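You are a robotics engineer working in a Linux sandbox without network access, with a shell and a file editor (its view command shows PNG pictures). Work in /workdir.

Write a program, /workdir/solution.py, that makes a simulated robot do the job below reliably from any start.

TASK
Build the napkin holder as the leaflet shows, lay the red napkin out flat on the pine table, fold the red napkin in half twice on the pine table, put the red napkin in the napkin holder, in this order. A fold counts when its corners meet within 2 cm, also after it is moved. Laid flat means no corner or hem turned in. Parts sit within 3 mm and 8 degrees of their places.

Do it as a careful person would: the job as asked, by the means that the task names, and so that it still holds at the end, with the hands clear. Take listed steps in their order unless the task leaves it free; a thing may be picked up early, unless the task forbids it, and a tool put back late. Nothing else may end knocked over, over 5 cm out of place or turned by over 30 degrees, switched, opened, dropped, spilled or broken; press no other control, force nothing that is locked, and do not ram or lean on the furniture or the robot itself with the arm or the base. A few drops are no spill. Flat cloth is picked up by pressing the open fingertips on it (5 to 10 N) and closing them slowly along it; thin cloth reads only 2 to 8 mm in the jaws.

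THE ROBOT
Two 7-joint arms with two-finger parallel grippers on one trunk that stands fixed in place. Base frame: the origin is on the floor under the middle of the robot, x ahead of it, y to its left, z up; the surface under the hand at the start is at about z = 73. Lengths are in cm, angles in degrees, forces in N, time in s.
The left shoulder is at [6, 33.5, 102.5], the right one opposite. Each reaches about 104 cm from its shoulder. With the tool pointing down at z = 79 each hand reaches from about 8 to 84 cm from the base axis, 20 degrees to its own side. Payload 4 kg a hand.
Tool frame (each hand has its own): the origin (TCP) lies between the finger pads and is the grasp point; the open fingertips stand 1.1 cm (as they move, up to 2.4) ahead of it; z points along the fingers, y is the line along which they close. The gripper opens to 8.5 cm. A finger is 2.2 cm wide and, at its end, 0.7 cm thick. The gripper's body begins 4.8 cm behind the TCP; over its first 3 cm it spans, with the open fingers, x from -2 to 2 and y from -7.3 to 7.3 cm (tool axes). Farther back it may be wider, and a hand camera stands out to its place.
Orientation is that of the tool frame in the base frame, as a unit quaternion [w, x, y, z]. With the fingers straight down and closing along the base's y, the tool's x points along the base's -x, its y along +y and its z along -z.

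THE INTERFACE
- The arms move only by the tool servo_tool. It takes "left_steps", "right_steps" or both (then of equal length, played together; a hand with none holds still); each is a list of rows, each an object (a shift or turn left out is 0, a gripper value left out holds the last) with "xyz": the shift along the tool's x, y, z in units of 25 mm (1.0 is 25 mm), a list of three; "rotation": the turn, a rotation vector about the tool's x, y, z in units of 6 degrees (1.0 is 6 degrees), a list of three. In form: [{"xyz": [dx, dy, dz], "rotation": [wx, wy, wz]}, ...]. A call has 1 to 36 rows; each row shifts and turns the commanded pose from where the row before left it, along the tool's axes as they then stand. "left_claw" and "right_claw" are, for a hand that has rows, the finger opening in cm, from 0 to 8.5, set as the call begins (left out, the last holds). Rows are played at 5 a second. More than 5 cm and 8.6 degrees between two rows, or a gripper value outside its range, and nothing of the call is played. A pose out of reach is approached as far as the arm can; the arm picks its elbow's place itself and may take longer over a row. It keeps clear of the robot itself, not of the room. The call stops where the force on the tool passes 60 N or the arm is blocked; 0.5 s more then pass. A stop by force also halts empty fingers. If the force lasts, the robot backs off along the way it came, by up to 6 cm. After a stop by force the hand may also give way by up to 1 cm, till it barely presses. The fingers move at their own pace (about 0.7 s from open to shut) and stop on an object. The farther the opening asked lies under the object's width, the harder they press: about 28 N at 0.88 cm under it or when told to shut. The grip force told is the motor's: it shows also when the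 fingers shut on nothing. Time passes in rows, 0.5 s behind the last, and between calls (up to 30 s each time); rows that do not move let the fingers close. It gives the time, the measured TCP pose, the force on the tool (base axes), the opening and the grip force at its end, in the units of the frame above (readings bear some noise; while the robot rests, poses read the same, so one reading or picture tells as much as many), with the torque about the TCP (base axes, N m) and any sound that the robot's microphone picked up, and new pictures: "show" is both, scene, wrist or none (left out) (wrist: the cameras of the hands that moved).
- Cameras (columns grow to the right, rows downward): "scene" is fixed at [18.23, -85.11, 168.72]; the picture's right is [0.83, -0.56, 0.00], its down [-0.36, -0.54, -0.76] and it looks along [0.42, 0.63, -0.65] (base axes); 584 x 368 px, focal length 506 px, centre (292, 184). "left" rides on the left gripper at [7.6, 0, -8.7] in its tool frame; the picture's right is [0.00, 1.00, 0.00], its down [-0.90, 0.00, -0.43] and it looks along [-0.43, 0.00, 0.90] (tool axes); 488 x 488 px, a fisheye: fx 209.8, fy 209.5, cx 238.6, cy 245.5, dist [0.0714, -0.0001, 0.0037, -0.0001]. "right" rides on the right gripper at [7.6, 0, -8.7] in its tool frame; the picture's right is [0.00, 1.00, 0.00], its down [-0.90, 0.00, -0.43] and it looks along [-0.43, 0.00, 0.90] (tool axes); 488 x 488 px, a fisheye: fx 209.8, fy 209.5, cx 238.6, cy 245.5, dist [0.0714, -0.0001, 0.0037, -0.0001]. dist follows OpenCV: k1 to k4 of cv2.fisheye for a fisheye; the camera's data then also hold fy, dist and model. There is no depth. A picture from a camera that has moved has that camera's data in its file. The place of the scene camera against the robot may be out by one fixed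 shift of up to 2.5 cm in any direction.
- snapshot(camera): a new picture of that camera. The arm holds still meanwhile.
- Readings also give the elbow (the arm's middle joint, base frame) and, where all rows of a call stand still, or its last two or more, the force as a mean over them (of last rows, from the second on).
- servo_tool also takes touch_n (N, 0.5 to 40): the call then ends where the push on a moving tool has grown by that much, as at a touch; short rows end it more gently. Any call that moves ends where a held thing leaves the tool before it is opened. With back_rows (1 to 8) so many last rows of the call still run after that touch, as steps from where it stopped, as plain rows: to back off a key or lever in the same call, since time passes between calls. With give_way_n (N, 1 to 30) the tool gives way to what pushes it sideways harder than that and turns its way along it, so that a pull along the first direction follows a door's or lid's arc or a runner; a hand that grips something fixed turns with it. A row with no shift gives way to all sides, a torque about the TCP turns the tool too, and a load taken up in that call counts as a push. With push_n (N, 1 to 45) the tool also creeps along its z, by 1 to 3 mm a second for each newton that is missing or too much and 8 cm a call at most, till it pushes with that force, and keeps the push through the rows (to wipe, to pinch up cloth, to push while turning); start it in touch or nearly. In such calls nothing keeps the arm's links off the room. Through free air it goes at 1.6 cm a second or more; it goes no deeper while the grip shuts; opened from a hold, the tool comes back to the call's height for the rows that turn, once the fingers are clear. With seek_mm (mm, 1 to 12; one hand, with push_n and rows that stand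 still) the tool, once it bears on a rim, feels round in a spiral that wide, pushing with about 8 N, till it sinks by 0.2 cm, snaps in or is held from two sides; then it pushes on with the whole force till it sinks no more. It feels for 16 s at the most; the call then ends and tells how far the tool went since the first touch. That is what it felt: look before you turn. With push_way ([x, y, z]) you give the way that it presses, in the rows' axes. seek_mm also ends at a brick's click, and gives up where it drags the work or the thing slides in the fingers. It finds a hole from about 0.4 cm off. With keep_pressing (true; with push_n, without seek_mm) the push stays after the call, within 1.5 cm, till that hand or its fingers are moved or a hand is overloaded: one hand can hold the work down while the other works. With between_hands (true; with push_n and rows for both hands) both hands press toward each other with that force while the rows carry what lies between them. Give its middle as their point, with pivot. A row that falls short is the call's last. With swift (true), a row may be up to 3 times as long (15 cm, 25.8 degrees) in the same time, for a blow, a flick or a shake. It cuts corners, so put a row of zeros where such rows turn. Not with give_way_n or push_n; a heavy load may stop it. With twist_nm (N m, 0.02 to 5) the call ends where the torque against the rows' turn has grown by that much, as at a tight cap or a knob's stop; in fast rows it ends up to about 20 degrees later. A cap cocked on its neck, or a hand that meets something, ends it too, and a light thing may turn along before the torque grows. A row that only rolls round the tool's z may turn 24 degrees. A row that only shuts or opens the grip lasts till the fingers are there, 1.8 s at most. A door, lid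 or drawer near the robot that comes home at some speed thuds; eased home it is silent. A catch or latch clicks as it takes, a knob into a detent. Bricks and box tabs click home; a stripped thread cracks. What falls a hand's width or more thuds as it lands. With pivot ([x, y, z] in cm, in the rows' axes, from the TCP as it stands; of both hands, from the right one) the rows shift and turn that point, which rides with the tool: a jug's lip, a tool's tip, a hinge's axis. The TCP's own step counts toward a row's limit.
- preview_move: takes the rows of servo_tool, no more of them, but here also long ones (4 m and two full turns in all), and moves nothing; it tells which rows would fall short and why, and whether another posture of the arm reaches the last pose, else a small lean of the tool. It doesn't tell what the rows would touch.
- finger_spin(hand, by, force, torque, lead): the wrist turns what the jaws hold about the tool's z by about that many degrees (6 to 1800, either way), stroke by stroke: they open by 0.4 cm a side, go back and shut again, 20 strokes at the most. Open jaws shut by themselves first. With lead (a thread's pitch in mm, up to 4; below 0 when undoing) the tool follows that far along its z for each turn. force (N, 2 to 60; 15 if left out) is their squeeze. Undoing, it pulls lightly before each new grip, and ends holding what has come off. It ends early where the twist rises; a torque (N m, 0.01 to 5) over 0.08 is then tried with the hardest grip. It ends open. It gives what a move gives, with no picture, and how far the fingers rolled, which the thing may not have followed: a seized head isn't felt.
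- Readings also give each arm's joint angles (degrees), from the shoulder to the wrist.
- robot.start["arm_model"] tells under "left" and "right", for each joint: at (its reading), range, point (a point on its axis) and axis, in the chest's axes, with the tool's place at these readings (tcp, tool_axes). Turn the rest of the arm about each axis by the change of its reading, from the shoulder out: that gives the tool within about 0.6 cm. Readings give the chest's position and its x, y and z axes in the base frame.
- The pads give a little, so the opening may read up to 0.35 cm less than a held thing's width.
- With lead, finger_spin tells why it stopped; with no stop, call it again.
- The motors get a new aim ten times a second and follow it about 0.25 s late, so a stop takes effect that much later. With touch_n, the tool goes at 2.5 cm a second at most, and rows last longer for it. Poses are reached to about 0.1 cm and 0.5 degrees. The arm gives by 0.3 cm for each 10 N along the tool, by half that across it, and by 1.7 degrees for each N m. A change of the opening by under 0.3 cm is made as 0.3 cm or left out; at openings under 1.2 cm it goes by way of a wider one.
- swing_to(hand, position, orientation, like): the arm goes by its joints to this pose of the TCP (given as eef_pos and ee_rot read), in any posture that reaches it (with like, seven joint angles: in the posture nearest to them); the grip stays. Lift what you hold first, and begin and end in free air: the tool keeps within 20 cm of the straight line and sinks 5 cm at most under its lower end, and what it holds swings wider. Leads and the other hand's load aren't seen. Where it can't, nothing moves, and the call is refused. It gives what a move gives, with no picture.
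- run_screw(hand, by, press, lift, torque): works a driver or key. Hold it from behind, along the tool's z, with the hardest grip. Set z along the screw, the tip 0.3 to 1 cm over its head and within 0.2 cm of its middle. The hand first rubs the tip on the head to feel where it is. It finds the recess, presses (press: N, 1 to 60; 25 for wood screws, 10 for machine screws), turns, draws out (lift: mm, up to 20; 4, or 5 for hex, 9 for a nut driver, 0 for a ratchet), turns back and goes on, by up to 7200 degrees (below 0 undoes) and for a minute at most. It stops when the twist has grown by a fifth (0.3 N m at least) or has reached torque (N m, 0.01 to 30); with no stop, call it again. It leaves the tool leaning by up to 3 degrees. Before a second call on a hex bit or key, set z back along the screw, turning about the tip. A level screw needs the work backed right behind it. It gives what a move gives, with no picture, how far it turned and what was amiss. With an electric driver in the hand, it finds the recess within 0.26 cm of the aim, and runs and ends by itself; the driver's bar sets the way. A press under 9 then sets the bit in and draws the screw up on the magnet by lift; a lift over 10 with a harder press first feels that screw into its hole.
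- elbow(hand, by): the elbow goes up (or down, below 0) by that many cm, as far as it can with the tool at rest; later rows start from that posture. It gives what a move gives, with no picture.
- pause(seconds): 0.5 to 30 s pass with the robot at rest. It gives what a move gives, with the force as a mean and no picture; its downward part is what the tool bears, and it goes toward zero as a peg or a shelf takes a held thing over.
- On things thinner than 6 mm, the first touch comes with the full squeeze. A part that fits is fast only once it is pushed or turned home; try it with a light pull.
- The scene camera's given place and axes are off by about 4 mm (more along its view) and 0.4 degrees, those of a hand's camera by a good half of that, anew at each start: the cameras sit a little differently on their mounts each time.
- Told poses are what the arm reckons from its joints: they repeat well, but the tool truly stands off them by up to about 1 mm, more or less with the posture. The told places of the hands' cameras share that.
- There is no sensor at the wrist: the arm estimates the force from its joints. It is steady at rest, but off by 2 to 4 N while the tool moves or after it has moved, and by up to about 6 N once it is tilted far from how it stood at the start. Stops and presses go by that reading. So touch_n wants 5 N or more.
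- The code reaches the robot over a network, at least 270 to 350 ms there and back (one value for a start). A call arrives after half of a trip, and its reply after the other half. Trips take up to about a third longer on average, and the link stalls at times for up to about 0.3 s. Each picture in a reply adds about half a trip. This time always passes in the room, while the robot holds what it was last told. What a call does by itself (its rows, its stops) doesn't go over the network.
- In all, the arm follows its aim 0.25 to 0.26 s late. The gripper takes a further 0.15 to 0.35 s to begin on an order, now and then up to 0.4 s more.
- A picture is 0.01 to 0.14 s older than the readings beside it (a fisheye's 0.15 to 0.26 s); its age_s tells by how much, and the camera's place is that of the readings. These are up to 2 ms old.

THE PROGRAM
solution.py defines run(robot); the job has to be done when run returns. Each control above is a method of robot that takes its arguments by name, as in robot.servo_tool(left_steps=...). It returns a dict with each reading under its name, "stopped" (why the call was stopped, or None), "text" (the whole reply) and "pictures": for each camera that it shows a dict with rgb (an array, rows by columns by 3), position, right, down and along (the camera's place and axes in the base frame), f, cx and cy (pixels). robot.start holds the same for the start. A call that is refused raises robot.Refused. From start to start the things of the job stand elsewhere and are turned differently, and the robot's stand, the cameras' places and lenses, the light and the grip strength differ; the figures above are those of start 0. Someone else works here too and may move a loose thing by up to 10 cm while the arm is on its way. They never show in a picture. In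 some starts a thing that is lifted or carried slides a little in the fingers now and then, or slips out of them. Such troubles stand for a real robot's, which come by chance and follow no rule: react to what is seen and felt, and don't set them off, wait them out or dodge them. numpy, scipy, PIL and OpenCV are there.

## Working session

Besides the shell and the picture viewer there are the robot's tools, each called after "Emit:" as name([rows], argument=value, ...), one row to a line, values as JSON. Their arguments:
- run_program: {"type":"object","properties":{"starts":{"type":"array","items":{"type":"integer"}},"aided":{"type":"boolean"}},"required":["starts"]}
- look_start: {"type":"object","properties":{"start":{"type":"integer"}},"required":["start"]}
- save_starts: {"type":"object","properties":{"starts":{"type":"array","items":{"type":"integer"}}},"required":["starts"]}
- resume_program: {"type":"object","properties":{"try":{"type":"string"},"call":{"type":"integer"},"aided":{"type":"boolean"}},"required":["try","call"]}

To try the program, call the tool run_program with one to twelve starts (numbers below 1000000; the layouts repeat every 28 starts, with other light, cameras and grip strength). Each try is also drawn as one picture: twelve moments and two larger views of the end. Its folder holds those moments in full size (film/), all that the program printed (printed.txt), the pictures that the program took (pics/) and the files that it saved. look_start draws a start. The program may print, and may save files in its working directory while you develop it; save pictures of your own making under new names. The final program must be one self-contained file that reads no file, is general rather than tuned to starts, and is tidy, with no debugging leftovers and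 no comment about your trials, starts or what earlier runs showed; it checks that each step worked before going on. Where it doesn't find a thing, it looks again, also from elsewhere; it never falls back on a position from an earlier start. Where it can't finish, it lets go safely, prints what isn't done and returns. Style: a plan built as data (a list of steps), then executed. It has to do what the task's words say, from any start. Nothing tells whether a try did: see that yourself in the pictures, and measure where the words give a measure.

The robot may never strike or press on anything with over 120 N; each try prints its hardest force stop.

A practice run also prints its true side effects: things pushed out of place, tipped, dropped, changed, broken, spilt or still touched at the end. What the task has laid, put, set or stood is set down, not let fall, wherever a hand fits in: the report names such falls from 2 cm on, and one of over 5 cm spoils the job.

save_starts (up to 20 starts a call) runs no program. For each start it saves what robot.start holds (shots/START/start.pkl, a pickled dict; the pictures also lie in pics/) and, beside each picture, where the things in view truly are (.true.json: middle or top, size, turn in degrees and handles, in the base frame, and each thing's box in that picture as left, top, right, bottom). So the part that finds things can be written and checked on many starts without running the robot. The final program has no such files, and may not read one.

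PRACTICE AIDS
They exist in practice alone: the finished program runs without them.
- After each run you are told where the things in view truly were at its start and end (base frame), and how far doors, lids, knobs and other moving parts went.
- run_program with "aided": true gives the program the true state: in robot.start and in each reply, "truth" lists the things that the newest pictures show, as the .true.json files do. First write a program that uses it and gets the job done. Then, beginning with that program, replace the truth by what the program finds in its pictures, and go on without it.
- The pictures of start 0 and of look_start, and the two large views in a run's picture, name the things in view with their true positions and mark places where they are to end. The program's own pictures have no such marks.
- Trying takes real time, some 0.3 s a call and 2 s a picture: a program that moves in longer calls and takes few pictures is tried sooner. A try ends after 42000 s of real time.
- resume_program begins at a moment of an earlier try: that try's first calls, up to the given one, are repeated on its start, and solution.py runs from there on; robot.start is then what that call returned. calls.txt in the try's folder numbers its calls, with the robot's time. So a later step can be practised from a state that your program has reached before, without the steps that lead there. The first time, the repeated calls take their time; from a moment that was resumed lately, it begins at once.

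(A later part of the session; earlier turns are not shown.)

```bash
cd /workdir && ls && wc -l src/*.py dev/*.py && cat src/a_base.py src/b_rig.py
```

```text
__pycache__
dev
montage.py
pics
runs
shots
solution.py
src
start0
tab.py
v
   146 src/a_base.py
   130 src/b_rig.py
   138 src/c_view.py
   107 src/d_holder.py
   218 src/e_parts.py
    90 src/f_grips.py
   393 src/g_build.py
   215 src/h_napkin.py
   322 src/i_cloth.py
    69 src/j_fold.py
     1 dev/cl.py
    26 dev/dry.py
    95 dev/dv.py
    42 dev/head1.py
   254 dev/i_cloth_v1.py
   239 dev/i_cloth_v2.py
     8 dev/inhand.py
    26 dev/off.py
    14 dev/res.py
    13 dev/show.py
    13 dev/sol_build.py
     2 dev/t_col.py
    25 dev/t_edge.py
     9 dev/t_h2.py
    11 dev/t_held.py
    13 dev/t_holder.py
     9 dev/t_n0.py
     7 dev/t_n1.py
     6 dev/t_n2.py
     9 dev/t_n3.py
    16 dev/t_parts.py
    20 dev/t_w.py
    47 dev/t_w2.py
    40 dev/xl.py
    15 dev/z.py
  2788 total
"""Builds the napkin holder, lays the red napkin flat, folds it twice and puts it in the holder.

Lengths are in cm and angles in degrees; places are in the robot's base frame.
"""
import copy
import itertools
from dataclasses import dataclass, replace
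from functools import cached_property

import cv2
import numpy as np
from scipy import ndimage, optimize
from scipy.spatial.transform import Rotation

TABLE_Z = 73.0
HANDS = ("left", "right")
OTHER = {"left": "right", "right": "left"}
SHOULDER = {"left": np.array([6.0, 33.5, 102.5]), "right": np.array([6.0, -33.5, 102.5])}
UPPER_ARM, FOREARM, WRIST_TO_TCP = 42.1, 31.4, 31.0
WRIST_REACH = 72.3
WIDE = 8.5
UP = np.array([0.0, 0.0, 1.0])
DOWN = np.diag([-1.0, 1.0, -1.0])


class Trouble(Exception):
    """A step can't be finished."""


# ---------------------------------------------------------------- geometry

def unit(v):
    v = np.asarray(v, float)
    return v / max(np.linalg.norm(v), 1e-9)


def norm(v):
    return float(np.linalg.norm(v))


def heading(v):
    return float(np.degrees(np.arctan2(v[1], v[0])))


def toward(angle):
    """The level unit vector with that heading."""
    return np.array([np.cos(np.radians(angle)), np.sin(np.radians(angle)), 0.0])


def wrap(angle, period=360.0):
    return (angle + period / 2) % period - period / 2


def at(xy, z):
    return np.array([xy[0], xy[1], z], float)


def turn(axis, angle):
    return Rotation.from_rotvec(unit(axis) * np.radians(angle)).as_matrix()


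def rotation(vector):
    """The rotation matrix of a rotation vector in degrees."""
    return Rotation.from_rotvec(np.radians(vector)).as_matrix()


def rotation_vector(R):
    return np.degrees(Rotation.from_matrix(R).as_rotvec())


def attitude(yaw, lean=0.0, lean_heading=0.0):
    """Tool axes: fingers down, camera toward `yaw`, then the fingers swung out toward `lean_heading`."""
    return turn(toward(lean_heading - 90), lean) @ turn(UP, yaw + 180) @ DOWN


def split_attitude(R):
    """The yaw and the lean (a level rotation vector) that `attitude` would build R from."""
    axis = np.cross(-UP, R[:, 2])
    lean = unit(axis) * np.degrees(np.arctan2(norm(axis), -R[2, 2]))
    return heading((rotation(-lean) @ R)[:, 0]), lean


def wrist_of(p, R):
    return np.asarray(p) - WRIST_TO_TCP * R[:, 2]


def stretch(hand, p, R):
    """How far the wrist is from the shoulder at this tool pose."""
    return norm(wrist_of(p, R) - SHOULDER[hand])


def bearing(hand, p):
    return heading(np.asarray(p)[:2] - SHOULDER[hand][:2])


def wrist_bend(hand, p, R):
    """The angle between the forearm and the fingers, with the elbow up."""
    reach = stretch(hand, p, R)
    out = (wrist_of(p, R) - SHOULDER[hand]) / reach
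    along = min((reach ** 2 + FOREARM ** 2 - UPPER_ARM ** 2) / (2 * reach), FOREARM)
    forearm = along * out - np.sqrt(max(FOREARM ** 2 - along ** 2, 0)) * unit(UP - out[2] * out)
    return float(np.degrees(np.arccos(np.clip(unit(forearm) @ R[:, 2], -1, 1))))


def reachable(hand, p, R, reach=WRIST_REACH):
    roll = wrap(split_attitude(R)[0] - bearing(hand, wrist_of(p, R)))
    return 30 < stretch(hand, p, R) <= reach and abs(roll) < 150 and wrist_bend(hand, p, R) < 112


def drawn_in(hand, p, R):
    """The point itself or, if the arm is too short for it, the nearest one at its height toward the shoulder."""
    p = np.array(p, float)
    while stretch(hand, p, R) > WRIST_REACH + 0.5 and norm((wrist_of(p, R) - SHOULDER[hand])[:2]) > 1:
        p -= 0.2 * toward(bearing(hand, wrist_of(p, R)))
    return p


def lean_to_reach(hand, p, yaw, lean_heading, least=0.0, reach=WRIST_REACH - 2):
    """The attitude with the least lean toward that heading with which the hand reaches p, or None."""
    for lean in np.arange(least, 66.0, 1.0):
        R = attitude(yaw, lean, lean_heading)
        if stretch(hand, p, R) <= reach:
            return R
    return None


def fingertip(opening):
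    """How far ahead of the TCP the fingertips stand."""
    return float(np.sqrt(5.69 ** 2 - (opening / 2 - 0.54) ** 2) - 3.21)


def gripper_boxes(opening):
    """Fingertip, pad, link, knuckles, body and camera as boxes (low and high corner) on the tool's +y side."""
    inner, tip = opening / 2, fingertip(opening)
    return np.array([[(-1.1, inner, tip - 3.9), (1.1, inner + 0.8, tip)],
                     [(-1.1, inner, tip - 3.9), (1.1, inner + 1.3, tip - 2.0)],
                     [(-1.4, inner, tip - 7.0), (1.4, inner + 2.7, tip - 3.9)],
                     [(-2.0, -7.3, -7.8), (2.0, 7.3, -4.5)],
                     [(-4.5, -4.5, -32.0), (4.5, 4.5, -7.8)],
                     [(3.0, -3.0, -14.0), (10.0, 3.0, -7.0)]])


def gripper_gaps(points, boxes):
    """The distance of points (in the tool's axes) from the gripper; negative inside it."""
    points = np.stack([points[..., 0], np.abs(points[..., 1]), points[..., 2]], -1)[..., None, :]
    return np.maximum(boxes[:, 0] - points, points - boxes[:, 1]).max(-1).min(-1)


# ---------------------------------------------------------------- the arms

class Rig:
    """Absolute moves and pictures on top of the robot's relative rows."""

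    def __init__(self, robot):
        self.robot = robot
        self.reading = robot.start
        self.mounts = {hand: np.zeros(6) for hand in HANDS}
        self.cameras = {}
        for hand in HANDS:
            (p, R), (origin, axes) = self.pose(hand), told_pose(robot.start["pictures"][hand])
            self.cameras[hand] = (origin - p) @ R, R.T @ axes

    def call(self, control, **arguments):
        reply = getattr(self.robot, control)(**arguments)
        if "left_eef_pos" in reply:
            self.reading = reply
        return reply

    def pose(self, hand):
        w, x, y, z = self.reading[hand + "_ee_rot"]
        return np.array(self.reading[hand + "_eef_pos"], float), Rotation.from_quat([x, y, z, w]).as_matrix()

    def place(self, hand):
        return self.pose(hand)[0]

    def opening(self, hand):
        return self.reading[hand + "_width"]

    def force(self, hand):
        return np.array(self.reading[hand + "_contact_force"], float)

    def joints(self, hand):
        return np.array(self.reading[hand + "_joint angles"], float)

    def _wound_yaw(self, hand):
        """The present yaw, with the whole turns that keep the last joint's stop out of any yaw change."""
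        p, R = self.pose(hand)
        roll = self.joints(hand)[6] * (-1 if hand == "left" else 1)
        guess = bearing(hand, wrist_of(p, R)) + roll
        return guess + wrap(split_attitude(R)[0] - guess)

    def paths(self, ways, step, swivel):
        """Row-by-row poses through each hand's waypoints; the hands pass their waypoints together."""
        keys = {}
        for hand, way in ways.items():
            p, R = self.pose(hand)
            keys[hand] = [np.r_[p, self._wound_yaw(hand), split_attitude(R)[1]]]
            for p, goal in way:
                R = R if goal is None else goal
                yaw, lean = split_attitude(R)
                last, middle = keys[hand][-1][3], bearing(hand, wrist_of(p, R))
                near = abs(wrap(yaw - last)) < 40
                keys[hand].append(np.r_[p, last + wrap(yaw - last) if near else middle + wrap(yaw - middle), lean])
        poses = {hand: [self.pose(hand)] for hand in ways}
        for k in range(len(next(iter(ways.values())))):
            legs = {hand: keys[hand][k + 1] - keys[hand][k] for hand in ways}
            count = int(max(max(norm(d[:3]) / step, (abs(d[3]) + norm(d[4:])) / swivel) for d in legs.values())) + 1
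            for hand, i in itertools.product(ways, range(1, count + 1)):
                key = keys[hand][k] + legs[hand] * i / count
                poses[hand].append((key[:3], rotation(key[4:]) @ attitude(key[3])))
        return poses

    @staticmethod
    def rows(poses):
        return [{"xyz": (R0.T @ (p1 - p0) / 2.5).tolist(), "rotation": (rotation_vector(R0.T @ R1) / 6).tolist()}
                for (p0, R0), (p1, R1) in zip(poses, poses[1:])]

    def follow(self, ways, step=4.0, swivel=8.0, claws=None, **options):
        """Moves the hands through their waypoints (place, attitude or None); tells why it stopped, if it did."""
        poses = self.paths(ways, step, swivel)
        rows = {hand: self.rows(poses[hand]) for hand in ways}
        claws = {hand + "_claw": float(width) for hand, width in (claws or {}).items()}
        for first in range(0, len(next(iter(rows.values()))), 36):
            steps = {hand + "_steps": part[first:first + 36] for hand, part in rows.items()}
            stopped = self.call("servo_tool", **steps, **claws, **options)["stopped"]
            if stopped:
                return stopped
        if not any(self.off(hand, poses[hand][-1]) for hand in ways) or "push_n" in options:
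            return None
        return "fell short"

    def off(self, hand, pose):
        p, R = self.pose(hand)
        return norm(p - pose[0]) > 1.0 or norm(rotation_vector(R.T @ pose[1])) > 4

    def can_follow(self, hand, way):
        rows = self.rows(self.paths({hand: way}, 25, 40)[hand])
        return "would fall short" not in self.call("preview_move", **{hand + "_steps": rows})["text"]

    def move(self, hand, p, R=None, claw=None, **options):
        return self.follow({hand: [(np.asarray(p, float), R)]}, claws=None if claw is None else {hand: claw}, **options)

    def shift(self, hand, by, **options):
        return self.move(hand, self.place(hand) + by, **options)

    def stay(self, hands, count=1, claw=None, **options):
        """Rows that stand still, for the fingers to move or the tool to press."""
        for hand in hands:
            options[hand + "_steps"] = [{"xyz": [0, 0, 0]}] * count
            if claw is not None:
                options[hand + "_claw"] = float(claw)
        return self.call("servo_tool", **options)["stopped"]

    def over(self, hand, p, R, height):
        """Waypoints that go up, across with the TCP at `height` at least, and down to a pose."""
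        here, now = self.pose(hand)
        way = [(drawn_in(hand, at(here, height), now), now)] if here[2] < height - 1 else []
        way += [(drawn_in(hand, at(p, height), R), R)] if p[2] < height - 1 else []
        return way + [(drawn_in(hand, p, R), R)]

    def travel(self, hand, p, R, height=88.0, claw=None):
        return self.follow({hand: self.over(hand, p, R, height)}, claws=None if claw is None else {hand: claw})

    def view(self, hand):
        """A picture from the hand's camera, taken at rest."""
        picture = self.call("snapshot", camera=hand)["pictures"][hand]
        origin, axes = told_pose(picture)
        R = axes @ self.cameras[hand][1].T
        return View(picture, (origin - R @ self.cameras[hand][0], R), self.opening(hand), self.mounts[hand])

    def look_down(self, hand, camera, yaw=None, lean=15.0, claw=None):
        """Takes a picture with the camera at this place, or as near to it as the arm goes."""
        out = bearing(hand, camera)
        R = attitude(out if yaw is None else yaw, lean, out)
        self.travel(hand, camera - R @ self.cameras[hand][0], R, claw=claw)
        return self.view(hand)
```

```bash
cd /workdir && cat src/h_napkin.py src/i_cloth.py src/j_fold.py
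```

```text
# ---------------------------------------------------------------- seeing the napkin

CLOTH_Z = TABLE_Z + 0.15
CHECK = 3.9
SIDE = 8 * CHECK
TABLE_EDGE = -42.0


def across(v):
    """The level vector a quarter turn to the left."""
    return np.array([-v[1], v[0]])


def crossing(way, point, other_way, other_point):
    """Where two level lines meet."""
    return point + way * np.linalg.lstsq(np.column_stack([way, -other_way]), other_point - point, rcond=None)[0][0]


@dataclass(eq=False)
class Corner:
    """A pointed place of the napkin's outline; `sides` lead away from it, the cloth to the left of the first."""
    tip: np.ndarray
    sides: np.ndarray
    gap: float = 0.0
    plain: float = 0.0

    def point(self, a, b):
        return self.tip + a * self.sides[0] + b * self.sides[1]


class Spread:
    """The napkin as seen from above, on the table's level."""

    def __init__(self, views, middle, z=CLOTH_Z):
        self.grid, self.z = Grid(middle, 40, 0.125), z
        points = self.grid.points(z)
        nearness = np.array([(view.sample(view.clear, points) > 0.9) / np.linalg.norm(points - view.origin, axis=-1)
                             for view in views])
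        self.seen = nearness.max(0) > 0
        self.redness = np.choose(nearness.argmax(0), [view.sample(view.redness, points) for view in views]) * self.seen
        full = np.median(np.r_[self.redness[self.redness > 0.4], 1.0])
        red = cv2.morphologyEx(np.uint8(self.redness > 0.3 * full), cv2.MORPH_OPEN, disc(1))
        outlines = cv2.findContours(cv2.morphologyEx(red, cv2.MORPH_CLOSE, disc(6)), cv2.RETR_EXTERNAL,
                                    cv2.CHAIN_APPROX_NONE)[0]
        outline = max(outlines, key=cv2.contourArea, default=np.zeros((1, 1, 2), np.int32))
        self.cloth = cv2.drawContours(np.zeros(self.grid.shape, np.float32), [outline], 0, 1, -1)
        self.area = self.cloth.sum() * self.grid.cell ** 2
        self.outline = self.evenly(self.grid.xy(outline[:, 0, ::-1]))
        ground = cv2.morphologyEx(self.redness, cv2.MORPH_CLOSE, disc(5))
        self.lines = np.clip((ground - self.redness) / np.maximum(0.5 * ground, 0.2), 0, 1) * self.cloth

    @staticmethod
    def evenly(points):
        """A closed line, smoothed, as points a millimetre apart that run anticlockwise."""
        points = ndimage.gaussian_filter1d(points, 1.5, axis=0, mode="wrap")
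        if cv2.contourArea(np.float32(points), oriented=True) < 0:
            points = points[::-1]
        run = np.r_[0, np.cumsum(np.linalg.norm(np.diff(points, axis=0), axis=1))]
        return np.column_stack([np.interp(np.arange(0, run[-1] + 0.05, 0.1), run, values) for values in points.T])

    def value(self, image, xy):
        return ndimage.map_coordinates(image, np.moveaxis(self.grid.cells(xy), -1, 0), order=1, output=float)

    @property
    def middle(self):
        return self.grid.xy(np.argwhere(self.cloth).mean(0))

    @property
    def in_full_view(self):
        rim = self.outline[:, None] + np.array([toward(angle)[:2] for angle in range(0, 360, 90)])
        return self.area > 60 and self.value(self.seen, rim).min() > 0.5

    def inside(self, margin):
        """Points on the cloth at least this far from its outline."""
        return self.grid.xy(np.argwhere(cv2.erode(self.cloth, disc(int(margin / self.grid.cell))))[::5])

    @cached_property
    def points(self):
        """All pointed places of the outline, those most like a flat corner of the napkin first."""
        ahead, behind = (np.roll(self.outline, -shift, 0) - self.outline for shift in (25, -25))
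        angle = np.degrees(np.arctan2(ahead[:, 0] * behind[:, 1] - ahead[:, 1] * behind[:, 0], np.sum(ahead * behind, 1)))
        angle = ndimage.gaussian_filter1d(angle % 360, 2, mode="wrap")
        peaks = np.flatnonzero((angle == ndimage.minimum_filter1d(angle, 41, mode="wrap")) & (angle < 135))
        return sorted(map(self.corner_at, peaks), key=lambda corner: -corner.plain)

    def corner_at(self, index):
        runs = [self.outline.take(index + way * np.arange(7, 36), 0, mode="wrap") for way in (1, -1)]
        sides = np.array([unit(run[-10:].mean(0) - run[:10].mean(0)) for run in runs])
        tip = crossing(sides[0], runs[0].mean(0), sides[1], runs[1].mean(0))
        if norm(tip - self.outline[index]) > 1.5:
            return Corner(self.outline[index], sides, 1.5)
        corner = Corner(tip, sides, np.linalg.norm(self.outline - tip, axis=1).min())
        corner.plain = self.plainness(corner)
        return corner

    def plainness(self, corner):
        """From 0 to 1, how much a corner looks like one whole check that lies flat, with bare table round it."""
        steps = np.arange(-1.0, 5.6, 0.1)
        a, b = np.meshgrid(steps, steps, indexing="ij")
        xy = corner.point(a[..., None], b[..., None])
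        lines, cloth, seen = (self.value(image, xy) for image in (self.lines, self.cloth, self.seen))
        score = np.exp(-(corner.sides[0] @ corner.sides[1] / 0.4) ** 2 - (corner.gap / 1.0) ** 2) * seen.mean() ** 4
        for image in (lines, lines.T):
            ridge = ndimage.maximum_filter1d(image[:, (steps > 0.7) & (steps < 5.2)], 4, axis=0).mean(1)
            score *= np.max(np.minimum(ridge / 0.8, 1) * np.exp(-((steps - CHECK + 0.1) / 0.9) ** 4))
        inner = (np.minimum(a, b) > 0.6) & (np.maximum(a, b) < 2.8)
        outer = (np.minimum(a, b) < -0.5) & (np.maximum(a, b) < 4)
        return float(score * np.exp(-5 * lines[inner].mean()) * (1 - cloth[outer].mean()))

    @cached_property
    def box(self):
        """The corners, anticlockwise, of the four straight lines that best follow the outline."""
        box = cv2.boxPoints(cv2.minAreaRect(np.float32(self.outline))).astype(float)
        for _ in range(2):
            ways = [unit(side) for side in np.roll(box, -1, 0) - box]
            nearest = np.argmin([np.abs((self.outline - start) @ across(way)) for start, way in zip(box, ways)], 0)
            if np.bincount(nearest, minlength=4).min() < 20:
                break
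            lines = [cv2.fitLine(np.float32(self.outline[nearest == k]) * 5, cv2.DIST_HUBER, 0, 0.01, 0.01).reshape(2, 2)
                     for k in range(4)]
            box = np.array([crossing(*lines[k - 1], *lines[k]) for k in range(4)]) / 5
        return box

    @property
    def lengths(self):
        return np.linalg.norm(np.roll(self.box, -1, 0) - self.box, axis=1)

    @property
    def dents(self):
        """For each corner of the box, how far the outline near it strays from the box."""
        box = np.float32(self.box)
        strays = np.abs([cv2.pointPolygonTest(box, point, True) for point in self.outline.tolist()])
        distances = np.linalg.norm(self.outline - self.box[:, None], axis=-1)
        return np.maximum(distances.min(1), (strays * (distances == distances.min(0))).max(1))

    @cached_property
    def square(self):
        """Where the corners would be if all of the napkin lay as its visible checks do."""
        sides = np.roll(self.box, -1, 0) - self.box
        rough = np.degrees(np.angle(np.sum((sides @ (1, 1j)) ** 4))) / 4
        on_lines, cloth = (self.grid.xy(np.argwhere(image > 0.5)[::3]) for image in (self.lines, self.cloth))

        def beat(angle):
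            return np.exp(2j * np.pi * (on_lines @ toward(angle)[:2]) / CHECK).sum()

        yaw = max(rough + np.arange(-12, 12, 0.5), key=lambda angle: abs(beat(angle)) + abs(beat(angle + 90)))
        axes, middle = np.array([toward(yaw)[:2], toward(yaw + 90)[:2]]), []
        for axis in axes:
            along = cloth @ axis
            nearest = along.mean() + wrap(np.angle(beat(heading(axis))) / (2 * np.pi) * CHECK - along.mean(), CHECK)
            middle.append(min(nearest + CHECK * np.array([0, -1, 1]), key=lambda m: np.sum(np.abs(along - m) > SIDE / 2 + 0.4)))
        return (middle + SIDE / 2 * np.array([(1, 1), (-1, 1), (-1, -1), (1, -1)])) @ axes

    def shortfall(self):
        """The point of the whole napkin's rim that is farthest from any cloth, and the outline's point nearest to it."""
        rim = np.concatenate(np.linspace(self.square, np.roll(self.square, -1, 0), 12, endpoint=False))
        distances = np.linalg.norm(rim[:, None] - self.outline, axis=-1)
        worst = np.argmax(distances.min(1))
        return rim[worst], self.outline[distances[worst].argmin()]

    def is_box(self, short, long, slack):
        """Whether the outline is a clean rectangle of this size."""
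        return np.abs(np.sort(self.lengths) - (short, short, long, long)).max() < slack and self.dents.max() < slack

    @property
    def is_flat(self):
        return self.is_box(SIDE - 0.3, SIDE - 0.3, 1.1) and norm(np.subtract(*self.shortfall())) < 1.4

    @property
    def is_folded(self):
        return self.is_box(SIDE / 2, SIDE, 4) or self.is_box(SIDE / 2, SIDE / 2, 4)

    def lies_as_in(self, view):
        """Whether another picture shows cloth just inside this outline and none just outside it."""
        ways = np.roll(self.outline, -5, 0) - np.roll(self.outline, 5, 0)
        inward = np.c_[-ways[:, 1], ways[:, 0], 0 * ways[:, 0]] / np.linalg.norm(ways, axis=1)[:, None]
        inner, outer = (np.c_[self.outline, np.full(len(ways), self.z)] + side * inward for side in (1.0, -1.3))
        seen = np.minimum(view.sample(view.clear, inner), view.sample(view.clear, outer)) > 0.9
        seen &= np.linalg.norm(inner - view.origin, axis=1) < 2.2 * (view.origin[2] - self.z)
        agree = view.sample(view.redness, inner) - view.sample(view.redness, outer) > 0.25
        dbg('lies', seen.sum(), round(agree[seen].mean(), 2))
        return np.sum(agree & seen) >= 0.45 * seen.sum()

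    def hems(self):
        """Places along the outline, as straight `Corner`s, scored by how much they look like a flat hem."""
        along, inward = np.meshgrid(np.arange(-2.5, 2.6, 0.1), np.arange(0.6, 4.8, 0.1), indexing="ij")
        for index in range(0, len(self.outline), 15):
            run = self.outline.take(index + np.arange(-20, 21), 0, mode="wrap")
            way = unit(run[-1] - run[0])
            hem = Corner(run[20], np.array([way, across(way)]))
            lines = self.value(self.lines, hem.point(along[..., None], inward[..., None]))
            rung = ndimage.maximum_filter1d(lines[:, :24], 4, axis=0).mean(1).max()
            rail = ndimage.maximum_filter1d(lines[:, 26:], 4, axis=1).mean(0).max()
            bend = np.abs((run - run.mean(0)) @ across(way)).max()
            hem.plain = rung * rail * np.exp(-5 * max(lines[:, :24].mean() - 0.15, 0) - (bend / 0.5) ** 2)
            yield hem


def table_frame(view, frame):
    """Axes like the holder's, but with the table's front edge at x = TABLE_EDGE; None if no edge shows."""
    best = (12.0, None)
    us, vs = np.arange(-7, 7, 0.15), np.arange(-20, 20, 0.5)
    for yaw in frame.yaw + np.arange(-6, 6.1, 0.25):
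        middle = frame.point(TABLE_EDGE, 35, TABLE_Z)
        points = middle + us[:, None, None] * toward(yaw) + vs[:, None] * toward(yaw + 90)
        sharp, soft = (ndimage.gaussian_filter1d(view.sample(view.rgb, points)[..., 0], blur, axis=0, order=1) / 0.15
                       for blur in (2, 8))
        seen = ndimage.minimum_filter1d(view.sample(view.clear, points), 9, axis=0) > 0.9
        score = np.sum((sharp - soft) * seen, 1) / np.maximum(seen.sum(1), 30)
        if score.max() > best[0]:
            origin = middle + (us[score.argmax()] - TABLE_EDGE) * toward(yaw) - 35 * toward(yaw + 90)
            best = (score.max(), Holder(origin[:2], yaw))
    return best[1]


# ---------------------------------------------------------------- handling cloth

PINCH, BITE = 4.0, 2.8
WORK_MIDDLE = (-20.0, 37.0)
LANE = WORK_MIDDLE[1]
FAR_ROW = -6.0
OVERSHOOT, SLACK = 2.0, 7.0
SWAYS = rotation([(roll, pitch, 0) for pitch, roll in sorted(itertools.product(range(-60, 61, 2), range(-45, 46, 3)),
                                                             key=lambda sway: sway[0] ** 2 + 4 * sway[1] ** 2)])


@dataclass(eq=False)
class Hold:
    """Where the fingers stand, and the line along which they close, to pinch up cloth near a point of its edge."""
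    point: np.ndarray
    closing: np.ndarray
    worth: float = 0.0
    edge: np.ndarray = None


def touching(xy, R, opening, z=TABLE_Z):
    """The TCP's place at which the lowest edge of the fingertips touches a level at this point."""
    low = fingertip(opening) * R[:, 2] - 1.1 * np.clip(R[2, 0] / 0.15, -1, 1) * R[:, 0]
    tips = block((-1.1, 1.1), (-opening / 2 - 0.7, opening / 2 + 0.7), [fingertip(opening)]) @ R.T
    return at(np.asarray(xy)[:2] - low[:2], z - tips[:, 2].min())


def gripper_points(p, R, opening):
    boxes = [block(*(np.linspace(low, high, 4) for low, high in box.T)) for box in gripper_boxes(opening)]
    points = np.concatenate(boxes)
    return np.r_[points, points * (1, -1, 1)] @ R.T + p


def apart(left, right):
    """Whether the hands keep clear of each other at these poses, with the arms uncrossed."""
    gap = gripper_gaps((gripper_points(*left, PINCH) - right[0]) @ right[1], gripper_boxes(PINCH)).min()
    order = wrap(bearing("right", wrist_of(*left)) - bearing("right", wrist_of(*right)))
    beyond = norm((wrist_of(*left) - SHOULDER["right"])[:2]) - norm((wrist_of(*right) - SHOULDER["right"])[:2])
    return gap > 2.5 and (order > 5 or beyond > 15 and order > -14)


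def downward(R):
    return (-UP @ R).tolist()


def swayed(hand, tip, R, yaw):
    """The pose with the shut fingertips at a point, swayed from R, by choice along `yaw`, no more than reach needs."""
    attitudes = turn(UP, yaw) @ SWAYS @ turn(UP, -yaw) @ R
    wrists = tip - (WRIST_TO_TCP + fingertip(0)) * attitudes[:, :, 2]
    reach = np.linalg.norm(wrists - SHOULDER[hand], axis=1)
    R = attitudes[np.max([reach - WRIST_REACH + 2, 33 - reach, 25 - wrists[:, 0], 0 * reach], 0).argmin()]
    return tip - fingertip(0) * R[:, 2], R


class Bar:
    """Both hands with cloth between them, moved as one by stages: their middle in the table's axes, height, heading."""

    def __init__(self, rig, table):
        self.rig, self.table = rig, table
        left, right = self.tips()
        self.width, yaw = norm(left - right), heading(left - right) - 90
        self.attitudes = {hand: turn(UP, -yaw) @ rig.pose(hand)[1] for hand in HANDS}
        self.stage = np.array([*table.local((left + right) / 2), left[2] - TABLE_Z, wrap(yaw - table.yaw)])

    def tips(self):
        return [p + fingertip(0) * R[:, 2] for p, R in map(self.rig.pose, HANDS)]

    def pose(self, hand, u, v, height, angle):
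        yaw = self.table.yaw + angle
        tip = self.table.point(u, v, TABLE_Z + height) + toward(yaw + (90 if hand == "left" else -90)) * self.width / 2
        return swayed(hand, tip, turn(UP, yaw) @ self.attitudes[hand], yaw)

    def go(self, *stages, **options):
        way = []
        for stage in np.array(stages, float):
            count = int(max(abs(stage[3] - self.stage[3]) / 15, norm(stage[:3] - self.stage[:3]) / 10)) + 1
< truncated lines 294-319 >
...40)):
            if table := table_frame(self.view_from(frame.point(*place)), frame):
                return table
        raise Trouble("the table's edge isn't to be seen")

    def spot(self, u, v):
        return self.table.point(u, v)[:2]

    def way(self, angle):
        return toward(self.table.yaw + angle)[:2]

    def view_from(self, xy, height=110.0):
        """A picture from the left hand's camera, with the right hand out of the way."""
        rig, frame = self.rig, self.builder.frame
        aside = drawn_in("right", frame.point(-22, -20, 98), attitude(15, 10, 15))
        if norm(rig.place("right") - aside) > 2:
            rig.travel("right", aside, attitude(15, 10, 15), height=92)
        return rig.look_down("left", at(xy, height), frame.yaw, lean=7, claw=WIDE)

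    def look(self, around=None, z=CLOTH_Z, height=110.0):
        """The napkin, seen whole from above."""
        spots = [self.spot(*place) for place in (WORK_MIDDLE, (8, 34), (-20, 10), (20, 40))]
        spots = ([] if around is None else [around]) + spots
        for _ in range(7):
            middle = spots.pop(0)
            view = self.view_from(middle - self.way(0), height)
            spread = Spread([view], middle, z)
            dbg_look(spread, view)
            if spread.in_full_view and norm(spread.middle - middle) < 10:
                return spread
            spots, height = [spread.middle] + spots if spread.area > 30 else spots + [middle], 110.0
        raise Trouble("the napkin isn't to be seen")

    def stands(self, hand, xy, closing, opening=PINCH):
        """(cost, place, attitude) for either way round to set both fingertips down at a point, where in reach."""
        obstacles, found = self.builder.obstacles(), []
        obstacles = obstacles[np.linalg.norm(obstacles[:, :2] - xy, axis=1) < 32]
        for yaw in heading(closing) + np.array([-90, 90]):
            for lean in sorted(range(-25, 46, 5), key=abs):
                R = attitude(yaw, lean, yaw)
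                p = touching(xy, R, opening)
                room = gripper_gaps((obstacles - p) @ R, gripper_boxes(opening)).min(initial=9)
                if room > 0.6 and all(reachable(hand, p + lift * UP, R, WRIST_REACH - 0.7) for lift in (0, 3)):
                    found.append(((lean / 25) ** 2 + (wrap(yaw - bearing(hand, p)) / 90) ** 2, p, R))
                    break
        return sorted(found, key=lambda stand: stand[0])

    def plan_pair(self, pair, opening=PINCH):
        """Each hand's pose at its hold, such that the hands can then turn to stand side by side, or None."""
        spin, options = wrap(self.table.yaw + 90 - heading(pair[0].point - pair[1].point)), []
        for hand, hold, side in zip(HANDS, pair, (90, -90)):
            middle = bearing(hand, self.spot(*WORK_MIDDLE) + 15 * self.way(side))
            options.append([(cost + ((wrap(split_attitude(R)[0] - middle) + spin) / 100) ** 4, (p, R))
                            for cost, p, R in self.stands(hand, hold.point, hold.closing, opening)])
        plans = [(left[0] + right[0], {"left": left[1], "right": right[1]})
                 for left, right in itertools.product(*options) if apart(left[1], right[1])]
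        return min(plans, key=lambda plan: plan[0], default=(0, None))[1]

    def hover(self, hand, p, R, opening):
        return self.rig.follow({hand: self.rig.over(hand, p + 4 * UP, R, 88.0)}, claws={hand: opening})

    def press(self, hand, p, R, force):
        """Sets the hovering fingertips down where `touching` has put them, and presses."""
        self.rig.move(hand, p + 0.7 * UP, R, step=1.5)
        self.rig.stay([hand], 5, push_n=force, push_way=downward(R))

    def has_cloth(self, hand):
        return self.rig.opening(hand) > 0.1

    def pinch_up(self, spread, poses, opening=PINCH, force=7.0, widths=(0.1, 2.0)):
        """Pinches up the cloth with each of the hands, if it still lies as seen; tells whether they all have it."""
        rig = self.rig
        if any(self.hover(hand, *pose, opening) for hand, pose in poses.items()) or not spread.lies_as_in(rig.view("left")):
            self.rise(poses)
            return False
        for hand, (p, R) in poses.items():
            self.press(hand, p, R, force)
        for hand, (p, R) in poses.items():
            rig.stay([hand], 4, claw=0, push_n=force, push_way=downward(R))
        rig.follow({hand: [(rig.place(hand) + UP, None)] for hand in poses}, step=1)
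        dbg('pinched', [rig.opening(hand) for hand in poses])
        if all(widths[0] < rig.opening(hand) < widths[1] for hand in poses):
            return True
        self.release(poses, opening)
        return False

    def rise(self, hands, by=8.0):
        poses = {hand: self.rig.pose(hand) for hand in hands}
        self.rig.follow({hand: [(p + 2 * UP, R), (drawn_in(hand, p + by * UP, R), R)] for hand, (p, R) in poses.items()},
                        step=2.5)

    def release(self, hands, opening=PINCH):
        self.rig.stay(hands, 4, claw=opening)
        self.rise(hands)

    def fetch(self, spread):
        """Slides the napkin to where both hands reach it."""
        by = self.spot(*WORK_MIDDLE) - spread.middle
        corners = [corner.point(3.5, 3.5) for corner in spread.points if corner.plain > 0.4]
        ahead = [point for point in corners if unit(point - spread.middle) @ unit(by) > 0.3]
        inner = sorted(spread.inside(2.75), key=lambda point: 2 * abs((point - spread.middle) @ across(by)) - point @ by)
        for point in ahead + inner[::5]:
            for _, p, R in self.stands("left", point, across(toward(bearing("left", point))), 0.0):
                if reachable("left", p + at(by, 0), R):
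                    self.hover("left", p, R, 0.0)
                    self.press("left", p, R, 6.0)
                    self.rig.shift("left", at(by, 0), step=1.8, push_n=6.0, push_way=downward(R))
                    self.rise(["left"])
                    return
        raise Trouble("the napkin is out of reach")


class Spreader(Hands):
    """Lifts the napkin by one hem, lays it with that hem over the table's front edge and draws it back."""

    def holds(self, spread):
        found = []
        for corner in spread.points:
            inward = unit(corner.sides.sum(0))
            tip = corner.tip + corner.gap * inward * (corner.plain < 0.25)
            worth = 0.5 + 2 * corner.plain
            if corner.sides[0] @ corner.sides[1] > 0.6:
                found.append(Hold(tip + BITE * inward, inward, worth, tip))
            else:
                found += [Hold(tip + BITE * side + 1.0 * sign * across(side), side, worth, tip)
                          for side, sign in zip(corner.sides, (1, -1))]
        return found + [Hold(hem.point(0, BITE), hem.sides[1], 0.8 * hem.plain, hem.tip) for hem in spread.hems()]

    def pairs(self, spread, facing):
        """Pairs of holds for the left and the right hand, the most promising first."""
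        def promise(left, right):
            span = left.edge - right.edge
            inward = -across(unit(span))
            offsets = (spread.outline - right.edge) @ inward
            overhang = min(-offsets.min(), offsets.max() + 12 * (facing is None))
            square = abs(left.closing @ inward) + abs(right.closing @ inward)
            wanted = 0 if facing is None else 3 * unit((left.edge + right.edge) / 2 - middle) @ facing
            return (left.worth + right.worth + min(norm(span), 29) / 12 - max(norm(span) - 32, 0) / 2
                    - overhang / 8 + square / 2 + wanted)

        middle = spread.middle
        pairs = [pair for pair in itertools.permutations(self.holds(spread), 2)
                 if norm(pair[0].point - pair[1].point) > 12 and unit(pair[0].point - pair[1].point) @ self.way(110) > -0.1]
        return sorted(((promise(*pair), pair) for pair in pairs), key=lambda item: -item[0])

    def lay_over_edge(self):
        """Lifts the pinched napkin, pulls it taut and lays it toward the robot."""
        bar = Bar(self.rig, self.table)
        u, v, _, angle = bar.stage
        bar.go((u, v, 12, angle), (-18, (v + LANE) / 2, 32, angle), (-16, LANE, 33, 0), step=2.5)
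        bar.stretch(SIDE - 2.2)
        bar.go((0, LANE, 32, 0), (-3, LANE, 27, 0), (-9, LANE, 23, 0), (-22, LANE, 13, 0), step=2.0)
        both = all(map(self.has_cloth, HANDS))
        bar.go((TABLE_EDGE - OVERSHOOT, LANE, 2.2, 0) if both else (TABLE_EDGE + 8, LANE, 1, 0), step=2.0)
        self.release(HANDS)
        return both

    def draw_back(self, spread):
        """Presses on the napkin's far corners, lets it down over the edge a little and draws it on to the table."""
        points = [max(spread.inside(1.75), key=lambda point: point @ self.way(angle)) for angle in (40, -40)]
        rows = self.table.local(points)[:, 0]
        by, slack = self.way(0) * (FAR_ROW - rows.max()), self.way(0) * np.clip(rows.min() - TABLE_EDGE - 6, 0, SLACK)
        poses = {}
        for hand, point in zip(HANDS, points):
            stands = self.stands(hand, point + by, across(toward(bearing(hand, point + by))), 0.0)
            if not stands or not reachable(hand, stands[0][1] - at(by, 0), stands[0][2]):
                return self.fetch(spread)
            poses[hand] = stands[0][1] - at(by, 0), stands[0][2]
        if not apart(*poses.values()):
            return self.fetch(spread)
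        for hand in HANDS:
            self.hover(hand, *poses[hand], 0.0)
            self.press(hand, *poses[hand], 6.0)
        for shift in (-slack, slack + by):
            self.rig.follow({hand: [(self.rig.place(hand) + at(shift, 0), None)] for hand in HANDS}, step=1.5, push_n=6.0)
            if shift @ self.way(0) < 0: dbg_scene('slack')
        self.rise(HANDS)

    def shake_out(self, spread):
        """Lifts the top layer by one corner, so that the napkin falls open, and lays it toward the robot."""
        for corner in spread.points:
            inward = unit(corner.sides.sum(0))
            for _, p, R in self.stands("left", corner.tip + 3.6 * inward, inward, 3.0)[:1]:
                if self.pinch_up(spread, {"left": (p, R)}, 3.0, 6.0):
                    stages = ((-18, 46), (-6, 46), (-8, 38), (-20, 18), (-36, 1.2))
                    tips = [p + 10 * UP] + [self.table.point(u, LANE, TABLE_Z + height) for u, height in stages]
                    self.rig.follow({"left": [swayed("left", tip, R, self.table.yaw) for tip in tips]}, step=2.5)
                    self.release(["left"])
                return
        self.fetch(spread)

    def spread_once(self, spread, facing=None):
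        pairs = self.pairs(spread, facing)
        far = norm(spread.middle - self.spot(*WORK_MIDDLE)) > 14
        for promise, pair in pairs[:80 * (not far)]:
            if poses := self.plan_pair(pair):
                dbg_pair(pair)
                if self.pinch_up(spread, poses) and self.lay_over_edge():
                    self.draw_back(self.look(self.spot(-29, LANE)))
                return
        self.fetch(spread)

    def lay_flat(self):
        """Works on the napkin till it lies flat within both hands' reach."""
        turns = 0
        for attempt in range(16):
            spread = self.look()
            if spread.is_flat and norm(spread.middle - self.spot(*WORK_MIDDLE)) < 10:
                return spread
            if spread.is_flat or norm(spread.middle - self.spot(*WORK_MIDDLE)) > 14:
                self.fetch(spread)
            elif spread.is_folded or attempt in (7, 12):
                self.shake_out(spread)
            elif spread.area < 0.8 * SIDE ** 2:
                self.spread_once(spread)
            else:
                turns += 1
                self.spread_once(spread, self.way(-90 if turns % 4 else 0))
        raise Trouble("the napkin won't lie flat")


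# ---------------------------------------------------------------- folding

FREE = dict(mode=0)


class Folder(Spreader):
    """Folds the napkin by lifting it at both ends of the crease and laying the hanging halves down together."""

    def crease_ends(self, box, angle, inset):
        """Points just inside the middles of the two sides of a box that face this way and the opposite one."""
        middles = (box + np.roll(box, -1, 0)) / 2
        order = np.argsort(middles @ self.way(angle))
        first, second = middles[order[-1]], middles[order[0]]
        return first + inset * unit(second - first), second + inset * unit(first - second)

    def close_pair(self, left, right, opening, z=TABLE_Z):
        """Poses that close across the line between two points near each other, the hands leaning apart."""
        yaw = heading(left - right)
        return {hand: (touching(xy, attitude(yaw, lean, yaw), opening, z), attitude(yaw, lean, yaw))
                for hand, xy, lean in (("left", left, -10), ("right", right, 18))}

    def lay_crease(self, u, v, ground=0.0, run=22.0, frame=None):
        """Lifts the pinched crease and draws it toward the robot as it comes down, to end at this place."""
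        bar = Bar(self.rig, frame or self.table)
        bar.lift(19, step=1.2)
        dbg_fold('hang')
        high = 19 + 7 * (ground > 0)
        bar.go((*bar.stage[:2], high, bar.stage[3]), (u + run, v, high, 0), step=1.5, swivel=4)
        self.rig.stay(HANDS, 5)
        stages = ((1, 17.5), (0.87, 14), (0.6, 10.5), (0.27, 4.5), (0, 0.9)) if run > 20 else (
            (1, 14.5), (0.82, 11), (0.55, 7), (0.27, 3.6), (0, 0.9))
        bar.go(*((u + share * run, v, ground + height, 0) for share, height in stages), step=1.2)
        dbg_fold('held')
        self.last = {hand: self.rig.pose(hand) for hand in HANDS}
        if FREE['mode'] == 0:
            self.release(HANDS, 3.5)
        elif FREE['mode'] == 1:
            self.release(HANDS, 1.5)
        else:
            self.rig.stay(HANDS, 4, claw=1.5)
            bar.go((u - 4, v, ground + 1.2, 0), step=0.6)
            self.rise(HANDS)

    def fold_once(self, spread):
        ends = self.crease_ends(spread.square, 90, 1.3)
        poses = self.plan_pair([Hold(end, across(unit(ends[0] - ends[1]))) for end in ends], 4.4)
        if poses and self.pinch_up(spread, poses, 4.4, 7.0, (0.1, 0.5)):
            self.lay_crease(-27, LANE - 2)
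            return True

    def fold_again(self, spread):
        if self.pinch_up(spread, self.close_pair(*self.crease_ends(spread.box, 0, 1.3), 4.8), 4.8, 11.0, (0.2, 1.2)):
            self.lay_crease(-30, 26)
            return True

    def stow(self, spread):
        rig = self.rig
        for hand in HANDS:
            self.hover(hand, *self.last[hand], 3.5)
        rig.follow({hand: [self.last[hand]] for hand in HANDS}, step=1)
        rig.stay(HANDS, 5, claw=0)
        dbg('regrip', [rig.opening(hand) for hand in HANDS])
        if not all(map(self.has_cloth, HANDS)):
            self.release(HANDS)
            return False
        self.lay_crease(-8, 0, HOLDER_TOP - TABLE_Z, 15, self.builder.holder)
        return True
```

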